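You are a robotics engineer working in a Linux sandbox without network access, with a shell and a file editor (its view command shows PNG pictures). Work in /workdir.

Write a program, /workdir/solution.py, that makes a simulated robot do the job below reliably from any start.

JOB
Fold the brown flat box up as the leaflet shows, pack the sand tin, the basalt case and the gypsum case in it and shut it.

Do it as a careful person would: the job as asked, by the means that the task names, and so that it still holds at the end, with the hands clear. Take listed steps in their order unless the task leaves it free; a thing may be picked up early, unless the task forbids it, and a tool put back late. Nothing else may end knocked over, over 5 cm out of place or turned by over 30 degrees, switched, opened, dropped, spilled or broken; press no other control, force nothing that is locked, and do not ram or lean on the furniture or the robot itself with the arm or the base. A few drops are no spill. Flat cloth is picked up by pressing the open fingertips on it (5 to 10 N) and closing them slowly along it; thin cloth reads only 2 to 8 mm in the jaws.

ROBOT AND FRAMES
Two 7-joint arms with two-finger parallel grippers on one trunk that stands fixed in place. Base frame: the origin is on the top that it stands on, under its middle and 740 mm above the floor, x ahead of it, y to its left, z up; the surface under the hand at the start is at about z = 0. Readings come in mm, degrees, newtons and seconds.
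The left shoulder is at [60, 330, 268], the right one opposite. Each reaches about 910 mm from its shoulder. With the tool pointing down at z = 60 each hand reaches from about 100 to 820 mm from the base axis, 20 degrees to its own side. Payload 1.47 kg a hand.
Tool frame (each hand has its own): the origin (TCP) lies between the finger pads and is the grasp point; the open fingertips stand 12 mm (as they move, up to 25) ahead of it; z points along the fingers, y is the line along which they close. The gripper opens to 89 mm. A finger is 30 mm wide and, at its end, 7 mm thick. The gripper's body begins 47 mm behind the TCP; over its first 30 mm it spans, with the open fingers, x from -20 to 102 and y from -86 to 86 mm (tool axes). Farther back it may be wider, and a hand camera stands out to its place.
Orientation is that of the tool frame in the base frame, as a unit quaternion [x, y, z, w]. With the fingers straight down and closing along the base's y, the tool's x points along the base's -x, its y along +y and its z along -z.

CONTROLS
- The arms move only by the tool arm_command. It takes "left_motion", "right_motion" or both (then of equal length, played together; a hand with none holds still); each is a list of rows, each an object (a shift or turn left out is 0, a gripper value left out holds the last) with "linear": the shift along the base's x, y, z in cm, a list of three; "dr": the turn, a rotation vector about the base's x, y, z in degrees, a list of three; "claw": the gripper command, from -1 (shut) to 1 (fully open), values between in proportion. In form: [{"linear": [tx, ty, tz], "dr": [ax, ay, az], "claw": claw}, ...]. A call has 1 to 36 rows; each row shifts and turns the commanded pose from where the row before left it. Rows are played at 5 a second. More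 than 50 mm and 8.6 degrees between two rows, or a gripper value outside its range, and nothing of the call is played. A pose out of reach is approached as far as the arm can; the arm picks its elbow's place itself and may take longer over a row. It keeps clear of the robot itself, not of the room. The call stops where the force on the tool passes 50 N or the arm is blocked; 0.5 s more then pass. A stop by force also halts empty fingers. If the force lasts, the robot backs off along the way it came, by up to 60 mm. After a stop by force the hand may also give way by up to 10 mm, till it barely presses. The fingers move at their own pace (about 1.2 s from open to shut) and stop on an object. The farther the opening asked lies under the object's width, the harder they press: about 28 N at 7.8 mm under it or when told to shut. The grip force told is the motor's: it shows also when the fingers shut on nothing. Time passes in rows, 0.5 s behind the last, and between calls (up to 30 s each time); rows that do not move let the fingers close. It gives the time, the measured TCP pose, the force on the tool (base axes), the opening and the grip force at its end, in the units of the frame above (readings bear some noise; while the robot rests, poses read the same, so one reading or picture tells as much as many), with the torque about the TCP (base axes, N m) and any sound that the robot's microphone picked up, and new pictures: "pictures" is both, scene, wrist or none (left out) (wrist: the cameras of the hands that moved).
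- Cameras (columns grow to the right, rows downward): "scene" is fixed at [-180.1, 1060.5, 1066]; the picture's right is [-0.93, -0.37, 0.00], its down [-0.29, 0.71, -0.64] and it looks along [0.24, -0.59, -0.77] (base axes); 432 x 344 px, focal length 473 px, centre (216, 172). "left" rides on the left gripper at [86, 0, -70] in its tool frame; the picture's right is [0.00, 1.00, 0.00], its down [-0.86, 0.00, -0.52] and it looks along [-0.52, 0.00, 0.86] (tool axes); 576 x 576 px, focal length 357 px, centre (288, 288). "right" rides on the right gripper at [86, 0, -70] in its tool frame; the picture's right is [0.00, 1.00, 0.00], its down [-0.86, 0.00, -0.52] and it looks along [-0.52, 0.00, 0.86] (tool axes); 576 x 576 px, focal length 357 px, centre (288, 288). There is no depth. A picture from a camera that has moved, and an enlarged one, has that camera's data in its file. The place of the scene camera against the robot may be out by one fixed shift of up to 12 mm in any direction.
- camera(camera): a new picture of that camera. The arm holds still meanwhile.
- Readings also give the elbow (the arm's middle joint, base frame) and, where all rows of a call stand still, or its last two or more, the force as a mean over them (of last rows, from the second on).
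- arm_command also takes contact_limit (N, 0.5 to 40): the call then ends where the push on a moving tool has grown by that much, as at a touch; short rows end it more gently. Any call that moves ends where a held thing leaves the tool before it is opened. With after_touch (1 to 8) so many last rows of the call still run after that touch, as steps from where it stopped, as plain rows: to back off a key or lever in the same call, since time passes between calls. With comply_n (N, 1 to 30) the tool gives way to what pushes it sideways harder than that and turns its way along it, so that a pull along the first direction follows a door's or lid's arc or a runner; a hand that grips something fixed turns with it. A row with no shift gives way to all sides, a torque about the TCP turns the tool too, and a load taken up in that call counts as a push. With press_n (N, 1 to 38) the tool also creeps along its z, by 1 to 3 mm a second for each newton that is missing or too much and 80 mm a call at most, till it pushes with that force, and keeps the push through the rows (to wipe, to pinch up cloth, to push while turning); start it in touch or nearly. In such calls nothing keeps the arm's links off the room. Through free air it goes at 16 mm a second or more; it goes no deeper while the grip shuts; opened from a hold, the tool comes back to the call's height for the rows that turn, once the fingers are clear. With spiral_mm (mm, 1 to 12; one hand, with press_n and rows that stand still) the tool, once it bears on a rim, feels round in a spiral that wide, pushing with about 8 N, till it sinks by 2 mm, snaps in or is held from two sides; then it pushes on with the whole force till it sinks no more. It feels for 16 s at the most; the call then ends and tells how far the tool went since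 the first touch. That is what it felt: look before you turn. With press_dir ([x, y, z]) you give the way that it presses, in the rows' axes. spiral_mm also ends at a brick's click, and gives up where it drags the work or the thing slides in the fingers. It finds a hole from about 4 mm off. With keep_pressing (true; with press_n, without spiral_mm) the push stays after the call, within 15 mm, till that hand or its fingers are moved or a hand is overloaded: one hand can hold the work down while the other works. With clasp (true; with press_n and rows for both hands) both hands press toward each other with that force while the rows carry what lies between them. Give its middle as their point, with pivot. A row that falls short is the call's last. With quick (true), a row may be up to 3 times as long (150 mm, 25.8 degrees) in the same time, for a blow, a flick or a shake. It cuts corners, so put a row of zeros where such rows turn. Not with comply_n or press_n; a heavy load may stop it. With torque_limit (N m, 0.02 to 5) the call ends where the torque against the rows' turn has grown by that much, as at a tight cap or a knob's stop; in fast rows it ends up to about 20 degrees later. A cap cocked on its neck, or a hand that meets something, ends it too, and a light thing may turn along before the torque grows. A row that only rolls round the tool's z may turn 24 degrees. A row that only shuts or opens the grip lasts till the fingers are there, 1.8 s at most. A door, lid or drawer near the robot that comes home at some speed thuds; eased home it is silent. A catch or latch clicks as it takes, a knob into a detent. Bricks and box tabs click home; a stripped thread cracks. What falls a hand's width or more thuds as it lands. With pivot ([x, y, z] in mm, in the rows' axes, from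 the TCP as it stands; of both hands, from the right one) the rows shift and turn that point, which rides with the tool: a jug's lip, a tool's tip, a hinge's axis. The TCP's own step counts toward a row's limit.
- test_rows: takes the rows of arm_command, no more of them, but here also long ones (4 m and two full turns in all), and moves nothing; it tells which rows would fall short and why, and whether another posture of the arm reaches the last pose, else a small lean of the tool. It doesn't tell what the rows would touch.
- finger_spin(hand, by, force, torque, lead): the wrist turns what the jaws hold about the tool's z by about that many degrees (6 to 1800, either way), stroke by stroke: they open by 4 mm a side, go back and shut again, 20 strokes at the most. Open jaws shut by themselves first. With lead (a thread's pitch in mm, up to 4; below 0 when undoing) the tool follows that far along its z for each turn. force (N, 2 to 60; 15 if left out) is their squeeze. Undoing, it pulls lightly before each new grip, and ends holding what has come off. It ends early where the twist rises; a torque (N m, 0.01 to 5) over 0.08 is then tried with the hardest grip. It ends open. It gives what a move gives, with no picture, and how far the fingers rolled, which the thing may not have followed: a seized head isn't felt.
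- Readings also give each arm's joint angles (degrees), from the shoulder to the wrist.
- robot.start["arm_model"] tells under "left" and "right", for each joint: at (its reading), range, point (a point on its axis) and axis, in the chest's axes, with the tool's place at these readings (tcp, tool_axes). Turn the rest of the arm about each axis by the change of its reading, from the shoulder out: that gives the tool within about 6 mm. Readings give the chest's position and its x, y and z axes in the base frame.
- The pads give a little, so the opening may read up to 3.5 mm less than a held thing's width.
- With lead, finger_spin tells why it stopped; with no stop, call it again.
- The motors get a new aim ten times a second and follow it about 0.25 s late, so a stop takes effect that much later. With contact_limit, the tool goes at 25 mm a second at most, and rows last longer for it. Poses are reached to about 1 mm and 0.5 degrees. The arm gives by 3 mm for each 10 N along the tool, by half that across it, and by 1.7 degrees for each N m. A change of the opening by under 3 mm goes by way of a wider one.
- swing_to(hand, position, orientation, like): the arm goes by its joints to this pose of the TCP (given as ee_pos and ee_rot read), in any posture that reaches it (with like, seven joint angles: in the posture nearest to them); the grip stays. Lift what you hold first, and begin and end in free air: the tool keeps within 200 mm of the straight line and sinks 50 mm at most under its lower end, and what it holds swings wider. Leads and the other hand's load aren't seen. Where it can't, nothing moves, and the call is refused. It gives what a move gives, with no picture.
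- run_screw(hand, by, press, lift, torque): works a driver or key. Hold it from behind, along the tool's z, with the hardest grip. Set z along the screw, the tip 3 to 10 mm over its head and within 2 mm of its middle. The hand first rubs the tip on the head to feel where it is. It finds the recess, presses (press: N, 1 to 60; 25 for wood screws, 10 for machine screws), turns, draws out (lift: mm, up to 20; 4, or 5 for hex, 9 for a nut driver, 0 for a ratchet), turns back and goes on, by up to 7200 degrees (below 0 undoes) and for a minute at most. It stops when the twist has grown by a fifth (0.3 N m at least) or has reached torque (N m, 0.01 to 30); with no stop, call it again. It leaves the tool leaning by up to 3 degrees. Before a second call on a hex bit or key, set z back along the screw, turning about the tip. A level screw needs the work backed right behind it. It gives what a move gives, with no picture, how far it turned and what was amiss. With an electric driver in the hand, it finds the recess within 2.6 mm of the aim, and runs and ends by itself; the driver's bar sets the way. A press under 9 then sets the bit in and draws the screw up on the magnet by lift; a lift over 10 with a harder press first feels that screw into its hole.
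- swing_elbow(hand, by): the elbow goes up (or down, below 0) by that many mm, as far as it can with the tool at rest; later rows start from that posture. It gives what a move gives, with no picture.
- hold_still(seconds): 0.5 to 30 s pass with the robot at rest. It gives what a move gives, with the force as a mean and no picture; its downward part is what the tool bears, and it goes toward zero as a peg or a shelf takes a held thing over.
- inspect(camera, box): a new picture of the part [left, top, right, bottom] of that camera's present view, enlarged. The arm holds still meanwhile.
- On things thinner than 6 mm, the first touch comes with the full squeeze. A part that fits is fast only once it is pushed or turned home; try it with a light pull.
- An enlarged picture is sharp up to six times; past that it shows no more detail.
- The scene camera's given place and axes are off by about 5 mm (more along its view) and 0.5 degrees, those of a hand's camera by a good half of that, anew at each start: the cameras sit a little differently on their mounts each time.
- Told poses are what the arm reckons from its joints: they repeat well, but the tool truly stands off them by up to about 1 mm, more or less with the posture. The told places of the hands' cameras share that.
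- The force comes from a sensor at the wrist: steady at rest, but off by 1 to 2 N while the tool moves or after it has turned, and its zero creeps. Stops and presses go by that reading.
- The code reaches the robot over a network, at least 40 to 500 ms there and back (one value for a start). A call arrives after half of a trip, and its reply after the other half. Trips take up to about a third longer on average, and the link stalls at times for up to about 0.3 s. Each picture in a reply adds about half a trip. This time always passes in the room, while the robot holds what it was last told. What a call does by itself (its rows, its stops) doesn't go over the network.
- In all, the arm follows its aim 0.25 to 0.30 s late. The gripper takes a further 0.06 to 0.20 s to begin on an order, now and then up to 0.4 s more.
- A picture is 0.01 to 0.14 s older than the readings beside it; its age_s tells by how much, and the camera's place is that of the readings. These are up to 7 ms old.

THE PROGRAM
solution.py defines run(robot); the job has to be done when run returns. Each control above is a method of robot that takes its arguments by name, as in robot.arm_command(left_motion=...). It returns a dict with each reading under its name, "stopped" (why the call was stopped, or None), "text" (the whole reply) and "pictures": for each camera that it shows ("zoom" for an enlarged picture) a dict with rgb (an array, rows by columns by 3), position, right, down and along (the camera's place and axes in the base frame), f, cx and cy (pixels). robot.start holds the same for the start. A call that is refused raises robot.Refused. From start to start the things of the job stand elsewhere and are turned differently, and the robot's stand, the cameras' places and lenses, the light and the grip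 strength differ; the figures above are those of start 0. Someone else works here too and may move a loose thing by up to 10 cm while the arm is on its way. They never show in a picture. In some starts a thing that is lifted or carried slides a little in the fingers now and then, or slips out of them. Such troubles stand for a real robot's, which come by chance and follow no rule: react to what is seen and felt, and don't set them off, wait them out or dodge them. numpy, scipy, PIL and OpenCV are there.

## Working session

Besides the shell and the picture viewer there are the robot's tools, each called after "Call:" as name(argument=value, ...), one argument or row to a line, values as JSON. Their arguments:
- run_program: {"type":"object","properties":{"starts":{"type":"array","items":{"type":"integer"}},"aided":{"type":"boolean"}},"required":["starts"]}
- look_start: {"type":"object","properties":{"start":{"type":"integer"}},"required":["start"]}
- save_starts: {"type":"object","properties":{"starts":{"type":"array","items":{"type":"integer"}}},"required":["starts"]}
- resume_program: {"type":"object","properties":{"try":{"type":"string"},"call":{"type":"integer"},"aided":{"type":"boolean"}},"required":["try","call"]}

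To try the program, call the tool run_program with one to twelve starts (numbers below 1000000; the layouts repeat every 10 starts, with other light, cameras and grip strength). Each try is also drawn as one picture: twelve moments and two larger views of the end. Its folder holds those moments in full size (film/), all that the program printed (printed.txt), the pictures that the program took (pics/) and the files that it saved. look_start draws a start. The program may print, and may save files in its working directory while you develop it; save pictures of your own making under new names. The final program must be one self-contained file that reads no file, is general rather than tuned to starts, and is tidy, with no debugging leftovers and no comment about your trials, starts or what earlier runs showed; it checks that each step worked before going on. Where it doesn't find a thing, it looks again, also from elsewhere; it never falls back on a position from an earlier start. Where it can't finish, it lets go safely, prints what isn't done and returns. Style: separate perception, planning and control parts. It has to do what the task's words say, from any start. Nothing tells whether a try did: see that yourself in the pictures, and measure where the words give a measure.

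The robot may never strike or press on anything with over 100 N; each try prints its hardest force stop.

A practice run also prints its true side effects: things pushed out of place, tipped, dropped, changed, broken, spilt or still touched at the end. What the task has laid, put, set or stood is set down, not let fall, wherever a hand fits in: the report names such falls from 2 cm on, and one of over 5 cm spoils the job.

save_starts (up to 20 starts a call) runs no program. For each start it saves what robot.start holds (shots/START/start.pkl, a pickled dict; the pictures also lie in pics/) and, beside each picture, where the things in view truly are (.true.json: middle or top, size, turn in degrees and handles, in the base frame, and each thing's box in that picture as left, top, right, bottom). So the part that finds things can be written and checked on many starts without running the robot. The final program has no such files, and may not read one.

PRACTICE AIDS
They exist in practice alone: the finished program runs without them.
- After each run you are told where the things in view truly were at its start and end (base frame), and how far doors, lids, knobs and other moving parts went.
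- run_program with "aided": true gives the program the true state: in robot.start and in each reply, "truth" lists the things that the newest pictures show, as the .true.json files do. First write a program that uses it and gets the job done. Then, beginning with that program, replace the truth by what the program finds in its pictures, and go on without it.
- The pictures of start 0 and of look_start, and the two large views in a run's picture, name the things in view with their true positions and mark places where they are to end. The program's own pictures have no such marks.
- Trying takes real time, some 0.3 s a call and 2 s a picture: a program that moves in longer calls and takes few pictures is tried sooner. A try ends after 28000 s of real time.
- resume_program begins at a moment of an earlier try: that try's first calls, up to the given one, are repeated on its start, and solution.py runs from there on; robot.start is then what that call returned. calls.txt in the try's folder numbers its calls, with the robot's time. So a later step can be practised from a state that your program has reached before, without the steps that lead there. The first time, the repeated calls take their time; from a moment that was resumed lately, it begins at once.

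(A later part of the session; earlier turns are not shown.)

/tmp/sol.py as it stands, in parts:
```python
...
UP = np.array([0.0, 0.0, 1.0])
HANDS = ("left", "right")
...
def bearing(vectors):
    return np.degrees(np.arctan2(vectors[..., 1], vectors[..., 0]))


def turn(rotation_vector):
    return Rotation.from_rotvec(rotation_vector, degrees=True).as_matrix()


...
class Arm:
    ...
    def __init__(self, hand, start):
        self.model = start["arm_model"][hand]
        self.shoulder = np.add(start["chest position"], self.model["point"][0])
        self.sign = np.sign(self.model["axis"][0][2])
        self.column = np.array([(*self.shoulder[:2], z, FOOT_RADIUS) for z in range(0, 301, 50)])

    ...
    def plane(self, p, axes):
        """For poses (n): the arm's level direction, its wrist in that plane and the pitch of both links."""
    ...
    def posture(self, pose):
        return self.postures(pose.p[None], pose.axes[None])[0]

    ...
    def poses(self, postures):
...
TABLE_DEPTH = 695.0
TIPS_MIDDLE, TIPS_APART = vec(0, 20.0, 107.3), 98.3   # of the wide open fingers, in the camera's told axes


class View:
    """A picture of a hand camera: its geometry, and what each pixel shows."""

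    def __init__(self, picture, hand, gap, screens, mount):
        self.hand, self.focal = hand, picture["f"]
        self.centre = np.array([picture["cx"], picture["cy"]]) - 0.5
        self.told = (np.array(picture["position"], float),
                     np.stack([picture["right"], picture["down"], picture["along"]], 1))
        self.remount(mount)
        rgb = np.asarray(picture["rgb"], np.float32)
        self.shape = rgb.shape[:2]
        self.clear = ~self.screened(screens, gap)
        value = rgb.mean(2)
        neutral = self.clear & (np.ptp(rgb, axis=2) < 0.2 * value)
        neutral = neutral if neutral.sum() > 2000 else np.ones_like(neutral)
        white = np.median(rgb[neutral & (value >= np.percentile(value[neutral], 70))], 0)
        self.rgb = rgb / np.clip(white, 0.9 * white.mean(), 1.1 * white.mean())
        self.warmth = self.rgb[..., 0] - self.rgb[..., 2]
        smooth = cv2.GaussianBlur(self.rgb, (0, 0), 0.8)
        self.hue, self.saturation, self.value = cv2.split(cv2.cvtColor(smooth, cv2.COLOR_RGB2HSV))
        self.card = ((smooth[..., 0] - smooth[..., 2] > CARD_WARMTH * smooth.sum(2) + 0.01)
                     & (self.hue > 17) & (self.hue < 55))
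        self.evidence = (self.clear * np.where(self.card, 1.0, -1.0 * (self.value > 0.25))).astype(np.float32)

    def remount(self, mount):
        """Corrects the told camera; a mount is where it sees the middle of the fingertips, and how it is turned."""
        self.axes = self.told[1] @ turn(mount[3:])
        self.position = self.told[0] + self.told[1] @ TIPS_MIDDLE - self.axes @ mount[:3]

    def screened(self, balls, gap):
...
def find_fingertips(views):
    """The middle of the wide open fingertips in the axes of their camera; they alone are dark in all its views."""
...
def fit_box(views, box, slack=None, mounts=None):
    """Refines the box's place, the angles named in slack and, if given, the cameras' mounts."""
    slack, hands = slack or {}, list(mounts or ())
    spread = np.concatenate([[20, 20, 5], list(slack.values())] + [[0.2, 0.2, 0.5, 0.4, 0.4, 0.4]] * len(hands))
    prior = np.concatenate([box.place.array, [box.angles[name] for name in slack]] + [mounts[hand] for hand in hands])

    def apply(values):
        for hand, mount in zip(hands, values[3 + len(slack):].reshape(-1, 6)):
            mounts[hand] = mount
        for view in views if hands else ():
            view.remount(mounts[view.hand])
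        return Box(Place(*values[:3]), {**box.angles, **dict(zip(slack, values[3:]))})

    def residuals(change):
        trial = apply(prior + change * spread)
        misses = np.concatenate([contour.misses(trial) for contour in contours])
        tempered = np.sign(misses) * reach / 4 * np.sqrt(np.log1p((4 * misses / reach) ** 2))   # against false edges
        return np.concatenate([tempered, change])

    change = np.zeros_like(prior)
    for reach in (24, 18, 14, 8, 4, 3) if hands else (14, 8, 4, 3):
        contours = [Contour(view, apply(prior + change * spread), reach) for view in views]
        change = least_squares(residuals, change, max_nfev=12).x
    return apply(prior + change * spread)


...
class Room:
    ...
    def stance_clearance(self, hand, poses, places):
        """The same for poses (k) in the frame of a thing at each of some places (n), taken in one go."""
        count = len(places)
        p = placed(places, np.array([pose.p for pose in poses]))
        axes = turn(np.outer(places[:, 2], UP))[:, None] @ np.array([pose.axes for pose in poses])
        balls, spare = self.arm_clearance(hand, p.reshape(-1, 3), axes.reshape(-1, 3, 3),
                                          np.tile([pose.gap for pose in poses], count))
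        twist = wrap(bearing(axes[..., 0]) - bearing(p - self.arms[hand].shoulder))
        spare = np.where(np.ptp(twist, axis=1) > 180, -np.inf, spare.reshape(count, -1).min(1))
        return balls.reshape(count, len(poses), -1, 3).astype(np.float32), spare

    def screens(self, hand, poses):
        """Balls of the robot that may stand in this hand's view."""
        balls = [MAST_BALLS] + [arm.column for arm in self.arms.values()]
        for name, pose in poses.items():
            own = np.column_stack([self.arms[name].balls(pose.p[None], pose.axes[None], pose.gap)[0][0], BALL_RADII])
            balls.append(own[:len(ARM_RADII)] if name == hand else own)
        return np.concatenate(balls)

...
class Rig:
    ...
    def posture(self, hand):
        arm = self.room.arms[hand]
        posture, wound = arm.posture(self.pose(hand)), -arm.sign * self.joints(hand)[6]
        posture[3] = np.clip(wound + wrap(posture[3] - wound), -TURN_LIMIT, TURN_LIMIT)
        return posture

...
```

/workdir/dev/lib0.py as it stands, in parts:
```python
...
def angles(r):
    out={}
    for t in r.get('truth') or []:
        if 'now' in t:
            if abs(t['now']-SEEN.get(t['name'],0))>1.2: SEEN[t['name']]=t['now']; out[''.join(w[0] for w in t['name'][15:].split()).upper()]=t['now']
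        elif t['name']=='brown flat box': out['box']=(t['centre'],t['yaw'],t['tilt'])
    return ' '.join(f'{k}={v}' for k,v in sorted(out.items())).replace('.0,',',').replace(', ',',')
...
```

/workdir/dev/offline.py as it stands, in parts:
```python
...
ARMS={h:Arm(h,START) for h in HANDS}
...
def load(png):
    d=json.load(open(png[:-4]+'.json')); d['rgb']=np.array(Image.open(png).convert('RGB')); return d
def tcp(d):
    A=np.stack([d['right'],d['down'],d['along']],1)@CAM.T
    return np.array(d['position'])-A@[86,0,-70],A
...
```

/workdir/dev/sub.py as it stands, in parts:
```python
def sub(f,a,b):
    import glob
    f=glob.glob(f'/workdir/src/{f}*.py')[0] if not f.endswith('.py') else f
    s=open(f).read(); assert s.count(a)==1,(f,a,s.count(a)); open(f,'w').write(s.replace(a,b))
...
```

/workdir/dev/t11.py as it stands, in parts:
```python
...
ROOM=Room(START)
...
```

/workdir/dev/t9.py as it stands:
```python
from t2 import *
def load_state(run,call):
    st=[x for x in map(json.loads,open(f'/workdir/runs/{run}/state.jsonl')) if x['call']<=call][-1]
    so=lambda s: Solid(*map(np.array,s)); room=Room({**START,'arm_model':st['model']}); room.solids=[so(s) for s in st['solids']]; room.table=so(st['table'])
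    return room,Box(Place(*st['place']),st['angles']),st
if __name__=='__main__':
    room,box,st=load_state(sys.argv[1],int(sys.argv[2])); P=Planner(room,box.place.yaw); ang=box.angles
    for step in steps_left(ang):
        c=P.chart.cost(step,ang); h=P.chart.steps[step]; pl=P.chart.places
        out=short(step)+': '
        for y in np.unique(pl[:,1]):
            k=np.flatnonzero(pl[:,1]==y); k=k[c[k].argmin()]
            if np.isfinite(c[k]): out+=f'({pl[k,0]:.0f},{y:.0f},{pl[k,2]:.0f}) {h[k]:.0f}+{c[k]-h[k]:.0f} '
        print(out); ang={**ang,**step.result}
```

```bash
cd /workdir && cat src/60_job.py; cat dev/build.py dev/trace.py dev/x0.py; ls dev runs | head -120
```

```text
# ======================================================================
# The job
# ======================================================================

# Stops (x, y, z, heading, lean) of the left hand on a look round the table; the right hand mirrors them.
ROUND = ((290, 150, 400, 180, 0), (290, 250, 400, -165, 0), (280, 430, 400, -135, 0), (330, 400, 420, -80, 0),
         (340, 430, 440, -20, 0), (300, 140, 420, 0, 0), (270, 230, 400, -10, 22), (270, 130, 400, 0, 22))
LOOKS = ((380, 0), (300, 55), (330, -55))   # height and swing of the viewpoints round the box
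GOOD_AGREEMENT = 0.75


class Observer:
    """Takes the hand cameras round, and keeps what they have shown of the box and the samples."""

    def __init__(self, rig):
        self.rig, self.room = rig, rig.room
        self.mounts = {hand: np.append(TIPS_MIDDLE, np.zeros(3)) for hand in HANDS}
        self.box, self.samples = None, {}
        self.swerves = itertools.cycle((0, 18, 32))   # no two looks round in a row are the same

    def packed(self, name):
        return (name in self.samples and front_locked(self.box.angles)
                and abs(self.box.place.local(self.samples[name].origin)).max() < 76)

    def note_box(self, box):
        """The samples in the box go along with it."""
        for name in filter(self.packed, SAMPLES):
            place, before = self.samples[name], self.box.place
            self.samples[name] = Place(*box.place.point(before.local(place.origin))[:2],
                                       place.yaw + box.place.yaw - before.yaw)
        self.box = box

    def sample_points(self, without=None):
        return np.concatenate([np.zeros((1, 3))] + [place.point(SAMPLES[name].corners)
                                                    for name, place in self.samples.items() if name != without])

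    def clutter(self, without=None):
        return cKDTree(np.concatenate([self.sample_points(without)] + ([self.box.surface()] if self.box else [])))

    def views(self, hands=HANDS):
        poses = {hand: self.rig.pose(hand) for hand in HANDS}
        return [View(self.rig.robot.camera(camera=hand)["pictures"][hand], hand, poses[hand].gap,
                     self.room.screens(hand, poses), self.mounts[hand]) for hand in hands]

    def views_from(self, poses):
        self.rig.travel(poses, self.clutter())
        return self.views()

    def look_round(self):
        swerve = next(self.swerves)
        return [view for x, y, z, heading, lean in ROUND for view in self.views_from(
            {hand: Pose(vec(x + swerve, side * (y + 2 * abs(swerve)), z),
                        leaning(down(side * (heading + swerve)), vec(1, 0), lean), WIDE_OPEN)
             for hand, side in zip(HANDS, (1, -1))})]

    def survey(self):
        """Finds everything on the table, and calibrates the cameras on the fingers and the flat blank."""
        views = self.look_round()
        for hand in HANDS:
            self.mounts[hand][:3] = find_fingertips([view for view in views if view.hand == hand])
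        for view in views:
            view.remount(self.mounts[view.hand])
        if not self.note_room(views):
            views += self.look_round()
            if not self.note_room(views):
                raise Setback("the leaflet is not seen")
        box = find_box(views, FLAT)
        for height, swing in LOOKS:
            views += self.views_from(viewpoints(self.room, box, height, swing))
        box = fit_box(views, box, mounts=self.mounts)
        if agreement(views, box) < GOOD_AGREEMENT:
            raise Setback("the flat box is not found")
        self.box = box
        self.note_room(views)
        self.note_samples(views)

    def note_room(self, views):
        """Notes the table, the wall and the leaflet; tells whether the leaflet is seen."""
        leaflet = find_leaflet(views)
        if leaflet:
            self.room.table, wall = find_table(views, leaflet)
            self.room.solids = [wall, leaflet]
        return leaflet is not None

    def note_samples(self, views):
        for name, sample in SAMPLES.items():
            place = find_sample(views, sample, self.room.table, CARD * self.packed(name))
            if place:
                self.samples[name] = place

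    def search_samples(self):
        """Looks round for samples that are missing; one that has fallen may lie askew."""
        views = self.look_round()
        self.note_samples(views)
        for name in SAMPLES.keys() - self.samples.keys():
            place = find_sample(views, SAMPLES[name], self.room.table, worst=9)
            if place:
                self.samples[name] = place

    def look(self, outcomes):
        """Finds the box anew, with its creases as expected or else as in one of the outcomes."""
        views = []
        for height, swing in LOOKS:
            views += self.views_from(viewpoints(self.room, self.box, height, swing))
            box = track_box(views, self.box, outcomes)
            if agreement(views, box) > GOOD_AGREEMENT:
                self.note_box(box)
                self.note_samples(views)
                return
        raise Setback("the box is not seen clearly")

    def confirm_box(self, hands):
        if agreement(self.views(hands), self.box, 4) < 0.4:
            raise Setback("the box is not where it was")

    def confirm_sample(self, name, hand):
        """The sample's place as seen from close by."""
        sample, before = SAMPLES[name], self.samples.pop(name)
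        seen = find_sample(self.views([hand]), sample, self.room.table, worst=9)
        if seen is None:
            raise Setback(f"the {name} is not where it was")
        turned = (seen.yaw - before.yaw + sample.symmetry / 2) % sample.symmetry - sample.symmetry / 2
        self.samples[name] = replace(seen, yaw=before.yaw + turned)
        if norm(seen.origin - before.origin) > 12 or abs(turned) > 10:
            raise Setback(f"the {name} has moved")
        return self.samples[name]


class Job:
    """Looks, does the next thing that is needed, and looks again."""
    MOST_TRIES, MOST_SETBACKS, MOST_ACTIONS = 6, 20, 90

    def __init__(self, robot):
        self.room = Room(robot.start)
        self.rig = Rig(robot, self.room)
        self.seen = Observer(self.rig)
        self.planner = None
        self.outcomes = []                      # what the last step may have left
        self.tries = collections.Counter()
        self.grudges = collections.Counter()    # against stances that have been tried

    def work(self):
        setbacks = 0
        for _ in range(self.MOST_ACTIONS):
            try:
                self.observe()
                if not self.undone() or max(self.tries.values(), default=0) > self.MOST_TRIES:
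                    break
                self.advance()
            except (Setback, self.rig.robot.Refused) as setback:
                print("Setback:", setback)
                self.rig.let_go()
                setbacks += 1
                if setbacks > self.MOST_SETBACKS:
                    break

    def undone(self):
        if self.seen.box is None:
            return ["find the box, fold it, pack it and shut it"]
        steps = [step.name for step in steps_left(self.seen.box.angles)]
        return steps + [f"pack the {name}" for name in SAMPLES if not self.seen.packed(name)]

    def observe(self):
        if self.planner is None:
            self.seen.survey()
            self.planner = Planner(self.room, self.seen.box.place.yaw)
        else:
            self.seen.look(self.outcomes)
            self.outcomes = []
        if len(self.seen.samples) < len(SAMPLES):
            self.seen.search_samples()

    def advance(self):
        box = self.seen.box
        legs = self.planner.itinerary(box, steps_left(box.angles))
        loose = [name for name in SAMPLES if not self.seen.packed(name)]
        for name in loose:
            if name not in self.seen.samples:
                self.tries[name] += 2
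                raise Setback(f"the {name} is not found")
        ground = self.planner.claimed_ground(legs[:1])
        in_the_way = [name for name in loose if ground.query(self.seen.samples[name].array[:2])[0] < 95]
        if loose and legs[0].step.kind == "tuck_wings" and self.pack(loose):
            return
        if in_the_way and self.put_aside(in_the_way, legs):
            return
        if len(legs[0].way) > 1:
            self.shift_box(legs[0])
        elif loose and legs[0].step.kind == "tuck_wings":
            if not self.put_aside(loose, legs):
                raise Setback(f"no hand can take the {loose[0]}")
        else:
            self.fold(legs[0].step)

    def approach(self, hand, poses):
        """Takes one hand to the first of the poses, and the other out of the way of them all."""
        busy = np.array([self.room.arms[hand].posture(pose) for pose in poses])
        idle = self.room.arms[other(hand)].pose(standing_by(self.room, other(hand), self.rig.posture(other(hand)), busy))
        self.rig.travel({hand: poses[0], other(hand): idle}, self.seen.clutter())
        return idle

    def fold(self, step):
        box = self.seen.box
        casting = Chart(self.room, box.place.array[None]).hands(step, self.grudges)[1][0]
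        self.grudges[casting.hand, casting.worker] += 6
        self.planner.tried[step].append(box.place)
        self.rig.travel({casting.hand: box.place.pose(casting.worker.poses[0]),
                         other(casting.hand): box.place.pose(casting.helper.poses[0])}, self.seen.clutter())
        self.seen.confirm_box(HANDS)
        self.tries[step] += 1
        self.outcomes = [step.result] + step.outcomes
        Folding(self.rig, box, step, casting).perform()
        self.seen.note_box(box.bent(step.result))

    def shift_box(self, leg):
        box = self.seen.box
        route, grips = self.planner.route(leg), walls_to_grip(box.angles)
        if len(route) <= 2:   # a place that has to be met so exactly is a poor one
            self.planner.tried[leg.step].append(box.place)
        if grips:
            hand, stance, route = self.planner.escort(route, grips)
        else:
            hand, stance, route = self.planner.escort(route[:LONGEST_DRAG], spots_to_drag(box.place, Place(*route[-1])))
        self.approach(hand, [Place(*place).pose(stance.poses[0]) for place in route])
        self.seen.confirm_box([hand])
        work = Handwork(self.rig, box.place, hand)
        (work.carry if grips else work.drag)(stance.poses[1], route)
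        self.seen.note_box(Box(Place(*route[-1]), box.angles))

    def pack(self, names):
        """Puts one of these samples into the box, or first one that has fallen in there into its own slot."""
        box, places = self.seen.box, self.seen.samples
        slots = {name: free_slots(box, sample, self.seen.sample_points(name)) for name, sample in SAMPLES.items()}
        if not all(len(slots[name]) for name in names):
            names = [name for name, sample in SAMPLES.items()
                     if norm(box.place.local(places[name].origin) - vec(*sample.slot)) > 10]
        return any(self.move_sample(name, slots[name], True) for name in names)

    def put_aside(self, names, legs):
        claimed = self.planner.claimed_ground(legs)
        return any(self.move_sample(name, self.planner.free_spots(
            claimed, [place for key, place in self.seen.samples.items() if key != name]), False) for name in names)

    def move_sample(self, name, goals, into_box):
        """Takes the sample to the best of the goals; tells whether a hand can."""
        clutter = self.seen.clutter(without=name)
        plan = self.planner.transfer(SAMPLES[name], self.seen.samples[name], goals, into_box, clutter)
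        if plan is None:
            return False
        hand, grasp, width, goal = plan
        idle = self.approach(hand, [place.pose(pose) for place in (self.seen.samples[name], goal)
                                    for pose in grasp_stance(grasp.opened(WIDE_OPEN))])
        origin = self.seen.confirm_sample(name, hand)

        def bring_to(place, inside):
            self.rig.travel({hand: place.pose(grasp.at_height(HOVER).opened(None)), other(hand): idle}, clutter)
            if inside:
                self.seen.confirm_box(HANDS)
            Handwork(self.rig, place, hand).set_down(grasp, width, CARD * inside)
            self.seen.samples[name] = place

        self.tries[name] += 1
        del self.seen.samples[name]
        Handwork(self.rig, origin, hand).pick_up(grasp, width)
        try:
            bring_to(goal, into_box)
        except (Setback, self.rig.robot.Refused):
            if self.rig.laden and self.rig.attempt(hand, self.rig.pose(hand).moved(60 * UP).opened(None)):
                bring_to(origin, False)
            raise
        self.tries[name] -= 0.5
        return True


def run(robot):
    job = Job(robot)
    job.work()
    undone = job.undone()
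    print("Not done: " + "; ".join(undone) + "." if undone else "The box is folded, packed and shut.")
"""build.py [final] | [run call] [-n actions] [-x extra.py]"""
import sys,glob,json
a=sys.argv[1:]; s=''.join(open(f).read() for f in sorted(glob.glob('/workdir/src/*.py')))
if a[:1]!=['final']:
    s+=open('/workdir/dev/trace.py').read()
    if a and not a[0].startswith('-'):
        st=[x for x in map(json.loads,open(f'/workdir/runs/{a[0]}/state.jsonl')) if x['call']<=int(a[1])][-1]; st['at']=int(a[1])
        s+=f'_STATE = {st!r}\n'
    if '-n' in a: s+=f"Job.MOST_ACTIONS = {a[a.index('-n')+1]}\n"
    if '-x' in a: s+=open(a[a.index('-x')+1]).read()
compile(s,'solution.py','exec'); open('/workdir/solution.py','w').write(s)


# ---- development trace (not part of the final program)
import json as _json, time as _time, traceback as _tb
_log = open('log.txt', 'a'); _det = open('detail.txt', 'a'); _J = {}; _T = {}; _N = [0]
def print(*a):
    t = _J['job'].rig.reading.get('t', 0) if 'job' in _J else 0
    for f in (_log, _det): f.write(f'[{t:.0f} #{_N[0]}] ' + ' '.join(map(str, a)) + '\n'); f.flush()
def _r(x, n=1): return str(np.round(np.asarray(x, float), n).tolist() if n else np.rint(x).astype(int).tolist()).replace(' ', '')
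def _s(n): return ''.join(w[0] for w in n.split()).upper()
def _tname(n): return 'brown flat box ' + {'flap': 'lid flap'}.get(n, n.replace('wing', 'lid wing'))
class _Robot:
    def __init__(s, r): s._r = r; s.start = r.start; s.Refused = r.Refused
    def __getattr__(s, k):
        def call(**kw):
            _N[0] += 1
            try: r = getattr(s._r, k)(**kw)
            except s.Refused as e: print('  REFUSED', k, str(e)[:150]); raise
            for t in r.get('truth') or []: _T[t['name']] = t
            notes = [l for l in r['text'].split('\n') if not l.startswith(('t:', 'left_', 'right_', 'chest ', 'stops so far', 'left joints allow', 'right joints allow', 'hardest press'))]
            if notes and k not in ('camera', 'inspect'): print('  NOTE', k, ' / '.join(notes)[:230])
            if k == 'swing_to': _det.write(f"   {r['t']:.0f} #{_N[0]} swing {kw['hand'][0]} {_r(kw['position'],0)} q{_r(r[kw['hand']+'_joint angles'],0)}\n")
            if k == 'arm_command':
                w = _J.get('work'); rig = _J['job'].rig; pl = w.place if w else Place(0, 0, 0)
                _det.write(f"   {r['t']:.0f} #{_N[0]} " + ' | '.join(f"{h[0]} {_r(pl.local(np.add(r[h+'_ee_pos'], Rotation.from_quat(r[h+'_ee_rot']).apply([0,0,tip_reach(r[h+'_finger_gap'])]))))} F{_r(np.array(r[h+'_force'])@pl.axes,0)} g{r[h+'_finger_gap']} q{_r(r[h+'_joint angles'],0)}" for h in HANDS if h + '_motion' in kw) + '\n')
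            return r
        return call
def _true_place():
    b = _T['brown flat box']; P = []; Q = []; ys = [b['yaw']]
    for n, off in (('left side', 90), ('right side', -90), ('front wall', 180), ('back wall', 0)):
        t = _T.get('brown flat box ' + n)
        if t: ys.append(b['yaw'] + wrap(bearing(np.array(t['axis'])) - off - b['yaw']))
    return np.array([*b['centre'][:2], np.mean([y for y in ys if abs(y - b['yaw']) < 1.2])])
def _report(o, tag):
    b = o.box; out = f"{tag} {_r(b.place.array, 0)} agree {_J.get('agree', 0):.2f}"
    if 'brown flat box' in _T:
        e = b.place.array - _true_place(); e[2] = wrap(e[2]); out += f' err {_r(e)}'
    shown = _J.setdefault('shown', {})
    for n, a in b.angles.items():
        t = _T.get(_tname(n), {}).get('now', a); old = shown.get(n, (0, 0))
        if abs(a - old[0]) > 2 or abs(t - old[1]) > 2: out += f' {_s(n)}={a:.0f}' + (f'({t:.0f})' if _T else ''); shown[n] = (a, t)
    for n, p in o.samples.items():
        if n in _T and norm(p.array[:2] - _T[n]['centre'][:2]) > 4: out += f" {n[:4]} {_r(p.array,0)} true {_T[n]['centre']}"
    print(out)
    so = lambda s: s and (s.normals.tolist(), s.offsets.tolist())
    with open('state.jsonl', 'a') as f:
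        f.write(_json.dumps(dict(call=_N[0], mounts={h: m.tolist() for h, m in o.mounts.items()}, solids=[so(s) for s in o.room.solids], table=so(o.room.table), place=b.place.array.tolist(), angles={k: float(v) for k, v in b.angles.items()},
            samples={n: p.array.tolist() for n, p in o.samples.items()}, model=_J['model'], truth={n: _T[_tname(n)]['now'] for n in b.angles if _tname(n) in _T}, true_place=_true_place().tolist() if 'brown flat box' in _T else None)) + '\n')
def _wrap(cls, name, before=None, after=None):
    f = getattr(cls, name)
    def g(self, *a, **k):
        if before: before(self, *a, **k)
        r = f(self, *a, **k)
        if after: after(self, r, *a)
        return r
    setattr(cls, name, g)
_agreement = agreement
def agreement(*a):
    _J['agree'] = _agreement(*a); return _J['agree']
_wrap(Observer, 'survey', after=lambda o, r: (_report(o, 'SURVEY'), print(' leaflet', [(_r(s.normals[0], 2), _r(s.offsets, 0)) for s in o.room.solids[1:]], 'table', _r(o.room.table.offsets, 0), {n[:3]: _r(p.array, 0) for n, p in o.samples.items()})))
_wrap(Observer, 'look', after=lambda o, r, *a: _report(o, 'look'))
_wrap(Observer, 'confirm_box', after=lambda o, r, *a: _J['agree'] < .85 and print(f"  confirm {_J['agree']:.2f}"))
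_wrap(Handwork, '__init__', after=lambda w, r, *a: _J.update(work=w))
_wrap(Rig, 'travel', before=lambda *a, **k: _J.pop('work', None))
_wrap(Folding, 'perform', before=lambda w: print('FOLD', w.step.name, w.hand[0], _r(w.worker.poses[1].p[:2], 0), 'h', _r(bearing(w.worker.poses[1].axes[:, 0]), 0), 'helper', _r(w.helper.poses[1].p[:2], 0), 'h', _r(bearing(w.helper.poses[1].axes[:, 0]), 0)))
_wrap(Folding, 'lift_edge', after=lambda w, r, peg, *a: print('  felt', _r([(r.hinge - peg.hinge) @ peg.out, r.hinge[2]])))
for _n in ('drag', 'carry'): _wrap(Handwork, _n, before=lambda w, p, route, _n=_n: print(_n.upper(), w.hand[0], _r(p.p[:2], 0), '->', _r(route[-1], 0)))
for _n in ('pick_up', 'set_down'): _wrap(Handwork, _n, before=lambda w, p, width, *a, _n=_n: print(_n.upper(), w.hand[0], _r(w.place.array, 0), width, 'lean', _r(np.degrees(np.arccos(min(1, -p.axes[2, 2]))), 0)))
_STATE = None
def run(robot):
    robot = _Robot(robot)
    if _STATE:
        _N[0] = _STATE['at']
        robot.start = {**robot.hold_still(seconds=0.5), 'arm_model': _STATE['model']}
    _J['model'] = robot.start['arm_model']
    job = _J['job'] = Job(robot)
    if _STATE:
        so = lambda s: s and Solid(*map(np.array, s)); o = job.seen
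        job.room.solids, job.room.table = [so(s) for s in _STATE['solids']], so(_STATE['table'])
        o.mounts = {h: np.array(m) for h, m in _STATE['mounts'].items()}; o.box = Box(Place(*_STATE['place']), _STATE['angles'])
        o.samples = {n: Place(*p) for n, p in _STATE['samples'].items()}; job.planner = Planner(job.room, o.box.place.yaw)
    try:
        _main(job)
    except Exception:
        print('CRASH', _tb.format_exc()[-900:])
    print('END', job.undone(), 'cpu', round(_time.process_time()))
def _main(job): job.work()
Job.MOST_SETBACKS=5; Job.MOST_TRIES=4; Job.MOST_ACTIONS=48
dev:
build.py
cdata.py
chk.py
e1.py
e10.py
e11.py
e12.py
e13_clasp.py
e14.py
e2.py
e3.py
e4.py
e5.py
e6.py
e7.py
e8.py
e9.py
fake.py
fitc.py
fits.py
fits2.py
fits3.py
fits4.py
last.sh
lib0.py
mont.py
offline.py
ops0.py
ops1.py
orth.py
rep.py
sub.py
t1.py
t10.py
t11.py
t12.py
t13.py
t14.py
t15.py
t2.py
t3.py
t3b.py
t4.py
t5.py
t6.py
t7.py
t8.py
t9.py
trace.py
x0.py
x1.py

runs:
002_start2
003_start3
004_start1
006_start51
007_start51
008_start51
009_start51
010_start51
011_start51
012_start51
013_start51
014_start51
015_start51
016_start51
017_start51
018_start51
019_start51
020_start51
021_start51
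022_start51
023_start51
024_start51
025_start51
026_start51
027_start51
028_start51
029_start51
030_start51
031_start51
032_start51
033_start51
034_start51
035_start51
036_start51
037_start51
038_start51
039_start51
040_start51
041_start51
042_start51
043_start51
044_start51
045_start51
046_start51
047_start51
048_start51
049_start51
050_start0
050_start1
050_start11
050_start13
050_start2
050_start3
050_start4
050_start5
050_start6
050_start7
050_start8
050_start9
051_start0
051_start1
051_start8
052_start120
052_start121
052_start122
052_start123
```

```bash
cd /workdir/dev && cat t15.py; echo ------; cat offline.py; echo ------; cat t11.py; echo ------; cat t12.py; echo -----; cat fake.py; echo ----; cat sub.py; echo ----; cat rep.py
```

```text
from t11 import *
MM=pickle.load(open('/tmp/mounts.pkl','rb'))
def prep(run):
    V,st=survey_views(run); M=MM[run]
    for v in V: v.remount(M[v.hand])
    box=fit_box(V,Box(Place(*st['place']),FLAT)); C=[Contour(v,fit_box([v],box),3) for v in V]
    return dict(run=run,true=st['true_place'],place=box.place.array,M=M,tips={h:find_fingertips([v for v in V[:16] if v.hand==h]) for h in HANDS},
      obs=[(v.hand,v.told,v.focal,v.centre,c.flat,c.seen,c.normals) for v,c in zip(V,C) if len(c.flat)>10])
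from multiprocessing import Pool
with Pool(2) as p: pickle.dump(p.map(prep,RUNS),open('/tmp/cal.pkl','wb'))
------
import glob,json,pickle,time,sys,os
from PIL import Image
src=''.join(open(f).read() for f in sorted(glob.glob('/workdir/src/*.py')))
open('/tmp/sol.py','w').write(src); sys.path.insert(0,'/tmp')
from sol import *
np.set_printoptions(suppress=True,linewidth=200,precision=1)
START=pickle.load(open('/workdir/shots/2/start.pkl','rb'))
ARMS={h:Arm(h,START) for h in HANDS}
CAM=np.array([[0,1,0],[-.857,0,-.515],[-.515,0,.857]]).T
def load(png):
    d=json.load(open(png[:-4]+'.json')); d['rgb']=np.array(Image.open(png).convert('RGB')); return d
def tcp(d):
    A=np.stack([d['right'],d['down'],d['along']],1)@CAM.T
    return np.array(d['position'])-A@[86,0,-70],A
def views_of(run,gap=89,sel=None,mounts=None):
    out=[]
    for f in sorted(glob.glob(f'/workdir/runs/{run}/pics/*t.png')):
        if sel and not sel(int(os.path.basename(f).split('_')[0])): continue
        h='left' if f.endswith('left.png') else 'right'; d=load(f)
        balls=[MAST_BALLS]+[a.column for a in ARMS.values()]
        for k in HANDS:
            g=f.replace(h,k)
            if os.path.exists(g):
                p,A=tcp(load(g)); b=np.c_[ARMS[k].balls(p[None],A[None],gap)[0][0],BALL_RADII]
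                balls.append(b[:len(ARM_RADII)] if k==h else b)
        v=View(d,h,gap,np.concatenate(balls),mounts[h] if mounts else np.r_[TIPS_MIDDLE,0,0,0]); v.file=f; out.append(v)
    return out
def truth(s):
    T={}
    for k in (s%10,s%10+10):
        for x in glob.glob(f'/workdir/shots/{k}/pics/*.true.json'):
            d=json.load(open(x))
            for t in (d if isinstance(d,list) else d.get('things',d)): T.setdefault(t['name'],t)
    return T
def draw(view,box,reach=4,scale=1.5):
    im=np.clip(view.rgb*190,0,255).astype(np.uint8); im[~view.clear]//=2
    im=cv2.resize(im,None,fx=scale,fy=scale); c=Contour(view,box,reach)
    fr=box.frames()
    for n,o in OUTLINES.items():
        cv2.polylines(im,[np.rint(((view.project(o@fr[n][0].T+fr[n][1])+.5)*scale-.5)*8).astype(np.int32)],True,(0,0,255),1,cv2.LINE_AA,3)
    for p,m in zip(c.seen,c.misses(box)): cv2.circle(im,tuple(int(x) for x in np.rint((p+.5)*scale-.5)),1,(0,255,0) if abs(m)<1 else (255,0,0),-1)
    return im
def sheet(ims,cols=3,out='/workdir/pics/m.png'):
    ims=ims+[ims[0]*0]*(-len(ims)%cols)
    Image.fromarray(np.vstack([np.hstack(ims[i:i+cols]) for i in range(0,len(ims),cols)])).save(out)
------
from t9 import *
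def survey_views(run):
    st=json.loads(open(f'/workdir/runs/{run}/state.jsonl').readline())
    n=sum(1 for l in open(f'/workdir/runs/{run}/calls.txt') if l.split()[-1]=='camera' and int(l.split()[0])<=st['call'])
    nums=sorted({int(os.path.basename(f).split('_')[0]) for f in glob.glob(f'/workdir/runs/{run}/pics/*t.png')})[1:n+1]
    out=[]
    for a,b in zip(nums[::2],nums[1::2]):
        D={h:load(f'/workdir/runs/{run}/pics/{k:03d}_{h}.png') for h,k in zip(HANDS,(a,b))}
        poses={h:Pose(*tcp(D[h]),89) for h in HANDS}
        out+=[View(D[h],h,89,ROOM.screens(h,poses),np.r_[TIPS_MIDDLE,0,0,0]) for h in HANDS]
    return out,st
ROOM=Room(START)
RUNS=[os.path.basename(d) for d in sorted(glob.glob('/workdir/runs/05[45]*'))]
if __name__=='__main__':
    ims=[]
    for run in RUNS[-4:-1]:
        V,st=survey_views(run)
        for h in HANDS:
            b=np.percentile([v.value for v in V if v.hand==h],75,axis=0)
            ims.append(cv2.cvtColor(np.clip(b[300:440,60:516]*230,0,255).astype(np.uint8),cv2.COLOR_GRAY2RGB))
    sheet([cv2.resize(i,None,fx=1.4,fy=1.4) for i in ims],2); print(open(glob.glob(f'/workdir/runs/{run}/pics/008*.json')[0]).read())
------
from t11 import *
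def ls(s,k):
    if s is None: return 'None'
    x,y,a=LAY[k][4]; c=vec(x,y); n=s.normals
    return '[a%.1f foot%.0f top%.0f e%.0f,%.0f]'%(wrap(bearing(n[0])-a+90),(s.offsets[0]-c@n[0])/norm(n[0][:2]),(s.offsets[0]-c@n[0]-260*n[0][2])/norm(n[0][:2]),s.offsets[2]-c@n[2],s.offsets[3]-c@n[3])
def prep(run):
    V,st=survey_views(run); M={h:np.r_[find_fingertips([v for v in V[:16] if v.hand==h]),0,0,0] for h in HANDS}; M0=dict(M)
    for v in V: v.remount(M[v.hand])
    l0=find_leaflet(V[:16]); box=fit_box(V,fit_box(V[:16],Box(Place(*st['place']),FLAT)),mounts=M); l1=find_leaflet(V)
    e=Place(*st['true_place']).local(box.place.origin); e[2]=wrap(box.place.yaw-st['true_place'][2])
    r=np.median(abs(np.concatenate([Contour(v,box,3).misses(box) for v in V])))
    print(run[-3:],e,'%.2f %.2f'%(r,agreement(V,box)),np.abs([M[h]-M0[h] for h in HANDS]).max(0),ls(l0,int(run[-1])),ls(l1,int(run[-1])),flush=True)
    return run,M
from multiprocessing import Pool
with Pool(2) as p: pickle.dump(dict(p.map(prep,RUNS)),open('/tmp/mounts.pkl','wb'))
-----
from t2 import *
import sol
class Fake:
    class Refused(Exception): pass
    def __init__(s,k):
        s.start=pickle.load(open(f'/workdir/shots/{k}/start.pkl','rb')); s.r={k:v for k,v in s.start.items() if k!='pictures'}; s.r['text']=''; s.calls=0
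    def hold_still(s,seconds): s.r=dict(s.r,t=s.r['t']+seconds); return s.r
    def swing_to(s,hand,like,position,orientation):
        r=s.r=dict(s.r); s.calls+=1; r['t']+=.9+abs(np.subtract(like,r[hand+'_joint angles'])).max()/50; r[hand+'_joint angles']=like; r[hand+'_ee_pos']=position; r[hand+'_ee_rot']=orientation; return r
    def arm_command(s,**k):
        r=s.r=dict(s.r); s.calls+=1
        for h in HANDS:
            for row in k.get(h+'_motion',[]):
                assert norm(np.array(row['linear']))<=5 and norm(np.array(row.get('dr',[0])))<=8.6
                r[h+'_ee_pos']=np.add(r[h+'_ee_pos'],np.multiply(row['linear'],10)); R=Rotation.from_rotvec(row.get('dr',[0,0,0]),degrees=True)*Rotation.from_quat(r[h+'_ee_rot']); r[h+'_ee_rot']=R.as_quat()
                if 'claw' in row: r[h+'_finger_gap']=(row['claw']+1)*44.5
                q=ARMS[h].joints(ARMS[h].posture(Pose(r[h+'_ee_pos'],R.as_matrix()))); o=r[h+'_joint angles'][6]; q[6]=o+wrap(q[6]-o); r[h+'_joint angles']=q
                if abs(q[6])>176: print('J7',h,q[6],end=' ')
        r['t']+=.2*max(len(k.get(h+'_motion',[])) for h in HANDS)+.8
        return r
OB=[0]
def survey(o):
    OB[0]=o
    o.look_round(); R=make_room(S); o.room.solids,o.room.table=R.solids,R.table; o.box=Box(Place(*LAY[S][0]),FLAT); o.samples=dict(zip(SAMPLES,(Place(*p) for p in LAY[S][1:4])))
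    for h,w in LOOKS: o.views_from(viewpoints(o.room,o.box,h,w))
def look(o,out):
    o.views_from(viewpoints(o.room,o.box)); o.box=Box(Place(*(o.box.place.array+rng.normal(size=3)*[1.5,1.5,.4])),o.box.angles)
rng=np.random.default_rng(0)
Observer.survey=survey; Observer.look=look; Observer.views=lambda *a:[]; Observer.confirm_box=lambda *a:None; Observer.confirm_sample=lambda o,n,h:o.samples[n]
Folding.lift_edge=lambda w,peg,*a:peg; Folding.lock_inner_wall=lambda w,h:w.move(Pose(vec(0,-93,HOVER),down(h),0)); Handwork.grip_wall=lambda w,g:w.move(g.opened(0))
def wrapm(c,n,f):
    g=getattr(c,n)
    def h(w,*a): f(w,*a); return g(w,*a)
    setattr(c,n,h)
say=lambda *a:print(*a,end=' ',flush=True)
W=[0]; Handwork.gap=lambda w:W[0]
wrapm(Handwork,'pick_up',lambda w,g,width:(W.__setitem__(0,width),say(f'pick({w.hand[0]},{width},{np.degrees(np.arccos(min(1,-g.axes[2,2]))):.0f})')))
wrapm(Handwork,'set_down',lambda w,g,width,l:say(f'put({w.place.x:.0f},{w.place.y:.0f})'))
wrapm(Folding,'perform',lambda w:say(short(w.step)))
for n in ('drag','carry'): wrapm(Handwork,n,lambda w,g,r,n=n:say(f"{n.upper()}({r[-1][0]:.0f},{r[-1][1]:.0f},{r[-1][2]:.0f};c{Chart(w.rig.room,r).box_clearance(OB[0].box.angles).min():.0f})"))
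Job.MOST_SETBACKS=1
_sw=Router.swings; ST=[]
def sw(r,a,b):
    t=time.time(); x=_sw(r,a,b); at=dict(a); m=99
    for h,p in x:
        o=r.room.arms[other(h)]; c=r.clearance(h,np.linspace(at[h],p,30),o.balls(*o.poses(at[other(h)][None]),r.gaps[other(h)])[0][0]); m=min(m,c.min()); at[h]=p
    ST.append((time.time()-t,len(x),m))
    if m<8 or time.time()-t>3: say(f'<{time.time()-t:.0f}s n{len(x)} c{m:.0f}>')
    return x
Router.swings=sw
for S in map(int,sys.argv[1:]):
    t0=time.time(); say(f'L{S}:'); f=Fake(S); run(f); print('   t',round(f.r['t']),'calls',f.calls,'cpu',round(time.time()-t0),'route cpu,n',np.sum(ST,0)[:2],len(ST)); ST.clear()
----
def sub(f,a,b):
    import glob
    f=glob.glob(f'/workdir/src/{f}*.py')[0] if not f.endswith('.py') else f
    s=open(f).read(); assert s.count(a)==1,(f,a,s.count(a)); open(f,'w').write(s.replace(a,b))
def between(f,a,b,new):
    import glob
    f=glob.glob(f'/workdir/src/{f}*.py')[0] if not f.endswith('.py') else f
    s=open(f).read(); i=s.index(a); j=s.index(b,i) if b else len(s); open(f,'w').write(s[:i]+new+s[j:])
----
"""compact report of runs: rep.py 052 [-v start]"""
import sys,glob,re
for d in sorted(glob.glob(f'/workdir/runs/{sys.argv[1]}*'),key=lambda d:d[-1]):
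    L=open(d+'/log.txt').read().split('\n'); out=d.split('/')[-1]+': '; errs=[]; ag=[]; felt=[]
    for l in L:
        m=re.match(r'\[(\d+) #(\d+)\] +(.*)',l)
        if not m:
            out+=l[-100:]; continue
        t,c,x=m.groups()
        if x.startswith(('look','SURVEY')):
            a=float(re.search(r'agree (\S+)',x)[1]); ag.append(a); e=re.search(r'err (\S+)',x)
            if e: errs.append(eval(e[1]))
            for n,p,q in re.findall(r'(\w+)=(-?\d+)\((-?\d+)\)',x):
                if abs(int(p)-int(q))>5 and not (n=='BW' and int(q)==0): out+=f'<{n}={p}({q})#{c}> '
        elif x.startswith('FOLD'): out+=''.join(w[0] for w in x.split(' [')[0].split()[1:-1] if w not in('the','and','it','its','with','in'))+' '
        elif x.startswith(('DRAG','CARRY','PICK')): out+=x[0]+' '
        elif x.startswith('felt'): felt.append(eval(x[5:]))
        elif 'click' in x: out+='click'*x.count('click')+' '
        elif x.startswith(('SET_','leaflet')) or 'as much as was asked' in x or 'a pose is out of reach' in x: pass
        else: out+=f'\n    [{t} #{c}] '+re.sub(r'out of reach, approached as far as the arm can: row \d+|NOTE arm_command| \(1 is at the shoulder\)|; the commanded pose.*| \(the readings are from after the stop\)','',x)[:130]+' | '
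    import numpy as np
    print(out,'\n    agree',min(ag,default=0),'err',errs and np.abs(errs).max(0),'felt',felt and (np.min(felt,0),np.max(felt,0)).__repr__().replace('array','').replace(' ',''))
```

```bash
cd /workdir && cp -r src src_055b && cd dev && python3 - <<'E'
from sub import *
sub('30','''    def __init__(self, picture, hand, gap, screens, mount):
        self.hand, self.focal = hand, picture["f"]
''','''    def __init__(self, picture, hand, azimuth, gap, screens, mount):
        self.hand, self.arm_axes, self.focal = hand, turn(azimuth * UP), picture["f"]
''')
sub('30','''        """Corrects the told camera; a mount is where it sees the middle of the fingertips, and how it is turned."""
        self.axes = self.told[1] @ turn(mount[3:])
        self.position = self.told[0] + self.told[1] @ TIPS_MIDDLE - self.axes @ mount[:3]
''','''        """Corrects the told place and axes of the camera."""
        tips, own_turn, arm_turn = mount
        self.axes = turn(self.arm_axes @ arm_turn) @ self.told[1] @ turn(own_turn)
        self.position = self.told[0] + self.told[1] @ TIPS_MIDDLE - self.axes @ tips
''')
sub('30','''in the camera's told axes
''','''in the camera's told axes
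# A camera's mount has three rows: where it sees the middle of the fingertips, how it is turned
# on the hand, and how the hand is turned in the arm's plane. They are uncertain by so much:
MOUNT_SPREAD = (0.2, 0.2, 0.5, 0.4, 0.4, 0.4, 0.2, 0.2, 0.2)
''')
sub('30','''[[0.2, 0.2, 0.5, 0.4, 0.4, 0.4]] * len(hands))
    prior = np.concatenate([box.place.array, [box.angles[name] for name in slack]] + [mounts[hand] for hand in hands])
''','''[MOUNT_SPREAD] * len(hands))
    prior = np.concatenate([box.place.array, [box.angles[name] for name in slack]]
                           + [mounts[hand].ravel() for hand in hands])
''')
sub('30','.reshape(-1, 6)','.reshape(-1, 3, 3)')
sub('60','np.append(TIPS_MIDDLE, np.zeros(3))','np.vstack([TIPS_MIDDLE, np.zeros((2, 3))])')
sub('60','''        return [View(self.rig.robot.camera(camera=hand)["pictures"][hand], hand, poses[hand].gap,
                     self.room.screens''','''        return [View(self.rig.robot.camera(camera=hand)["pictures"][hand], hand, self.rig.posture(hand)[0],
                     poses[hand].gap, self.room.screens''')
sub('60','self.mounts[hand][:3] =','self.mounts[hand][0] =')
sub('offline.py','''v=View(d,h,gap,np.concatenate(balls),mounts[h] if mounts else np.r_[TIPS_MIDDLE,0,0,0])''','''v=View(d,h,bearing(tcp(d)[0]-ARMS[h].shoulder),gap,np.concatenate(balls),mounts[h] if mounts else M0())''')
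sub('offline.py','def load(png)','def M0(t=TIPS_MIDDLE): return np.vstack([t,np.zeros((2,3))])\ndef load(png)')
sub('t11.py','View(D[h],h,89,ROOM.screens(h,poses),np.r_[TIPS_MIDDLE,0,0,0])','View(D[h],h,ARMS[h].posture(poses[h])[0],89,ROOM.screens(h,poses),M0())')
sub('t12.py','M={h:np.r_[find_fingertips([v for v in V[:16] if v.hand==h]),0,0,0] for h in HANDS}; M0=dict(M)','M={h:M0(find_fingertips([v for v in V[:16] if v.hand==h])) for h in HANDS}; M1=dict(M)')
sub('t12.py','np.abs([M[h]-M0[h] for h in HANDS]).max(0)','np.abs([M[h]-M1[h] for h in HANDS]).max(0).ravel()')
E
time python3 t12.py
```

```text
125 [ 1.3 -0.8 -0.2] 0.28 1.00 [0.1 0.3 1.7 0.  0.4 0.  0.  0.1 0.1] [a-0.5 foot102 top-50 e224,220] [a0.6 foot101 top-50 e222,222]
121 [-0.3 -1.6  0.3] 0.26 0.99 [0.2 0.1 0.1 0.3 0.1 0.1 0.1 0.2 0.1] [a0.8 foot101 top-55 e201,393] [a0.1 foot101 top-55 e217,252]
122 [-0.4  0.  -0.3] 0.24 1.00 [0.1 0.2 0.3 0.3 0.1 0.2 0.1 0.  0.2] [a0.5 foot98 top-49 e216,221] [a0.4 foot97 top-51 e218,220]
126 [-0.   0.3 -0.1] 0.27 1.00 [0.1 0.  0.9 0.2 0.1 0.1 0.1 0.2 0.1] [a0.2 foot99 top-51 e220,234] [a-0.0 foot100 top-53 e220,221]
124 [ 1.  -1.5 -0.2] 0.25 0.99 [0.1 0.2 0.9 0.1 0.3 0.1 0.1 0.2 0. ] [a0.3 foot100 top-48 e223,227] [a0.1 foot101 top-50 e222,222]
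127 [ 0.5 -0.2 -0.1] 0.27 0.99 [0.4 0.3 2.1 0.3 0.1 0.2 0.3 0.1 0.2] [a-2.1 foot98 top-57 e220,220] [a-0.4 foot102 top-52 e223,221]
128 [ 0.  -0.8 -0.2] 0.32 1.00 [0.2 0.2 1.3 0.3 0.2 0.  0.1 0.1 0.2] [a-0.1 foot90 top-58 e221,219] [a0.1 foot101 top-52 e227,221]
131 [ 0.2 -0.3  0.3] 0.24 0.99 [0.1 0.2 1.8 0.2 0.4 0.2 0.1 0.2 0.2] [a2.3 foot98 top-51 e198,383] [a-0.3 foot98 top-48 e213,285]
129 [ 0.5 -1.3 -0. ] 0.27 1.00 [0.  0.  0.8 0.  0.1 0.1 0.3 0.1 0.1] [a-0.8 foot98 top-56 e217,219] [a-0.5 foot100 top-53 e221,222]
132 [ 0.4 -0.6 -0.4] 0.24 0.99 [0.1 0.  0.8 0.2 0.4 0.2 0.1 0.1 0.1] [a0.6 foot99 top-50 e215,243] [a0.0 foot100 top-51 e216,221]
130 [ 0.2 -0.6  0.1] 0.30 1.00 [0.1 0.3 1.8 0.1 0.1 0.3 0.1 0.  0.1] [a0.7 foot98 top-55 e224,211] [a0.4 foot101 top-53 e228,223]
133 [ 0.6 -2.   0.2] 0.26 1.00 [0.1 0.1 1.1 0.2 0.  0.2 0.1 0.2 0.1] [a8.0 foot123 top-29 e243,325] [a9.2 foot118 top-31 e253,273]
134 [-0.1 -1.4 -0.2] 0.27 0.99 [0.1 0.2 0.3 0.2 0.1 0.1 0.1 0.  0.1] [a0.3 foot98 top-51 e209,223] [a0.1 foot99 top-50 e220,223]
137 [ 1.  -0.4 -0.2] 0.31 0.99 [0.  0.1 0.5 0.2 0.4 0.4 0.  0.1 0.1] [a0.5 foot101 top-50 e217,223] [a-0.3 foot100 top-50 e220,223]
135 [ 1.4 -1.4 -0.3] 0.28 1.00 [0.2 0.3 0.7 0.3 0.1 0.1 0.1 0.1 0.1] [a0.2 foot98 top-52 e220,225] [a0.1 foot101 top-50 e221,225]
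138 [-0.6 -0.3 -0.2] 0.33 1.00 [0.2 0.1 1.  0.2 0.4 0.2 0.1 0.1 0.2] [a-0.4 foot98 top-54 e227,218] [a0.1 foot101 top-52 e235,222]
136 [ 0.6 -0.1 -0.1] 0.25 1.00 [0.1 0.1 1.2 0.3 0.3 0.2 0.4 0.3 0.1] [a-1.2 foot104 top-46 e219,225] [a0.1 foot100 top-49 e218,220]
139 [ 1.1 -1.3 -0. ] 0.28 1.00 [0.1 0.2 1.3 0.2 0.3 0.1 0.2 0.1 0.2] [a0.8 foot99 top-53 e204,234] [a-0.1 foot100 top-52 e222,225]
real	2m53.774s
user	5m26.901s
sys	0m13.175s
```

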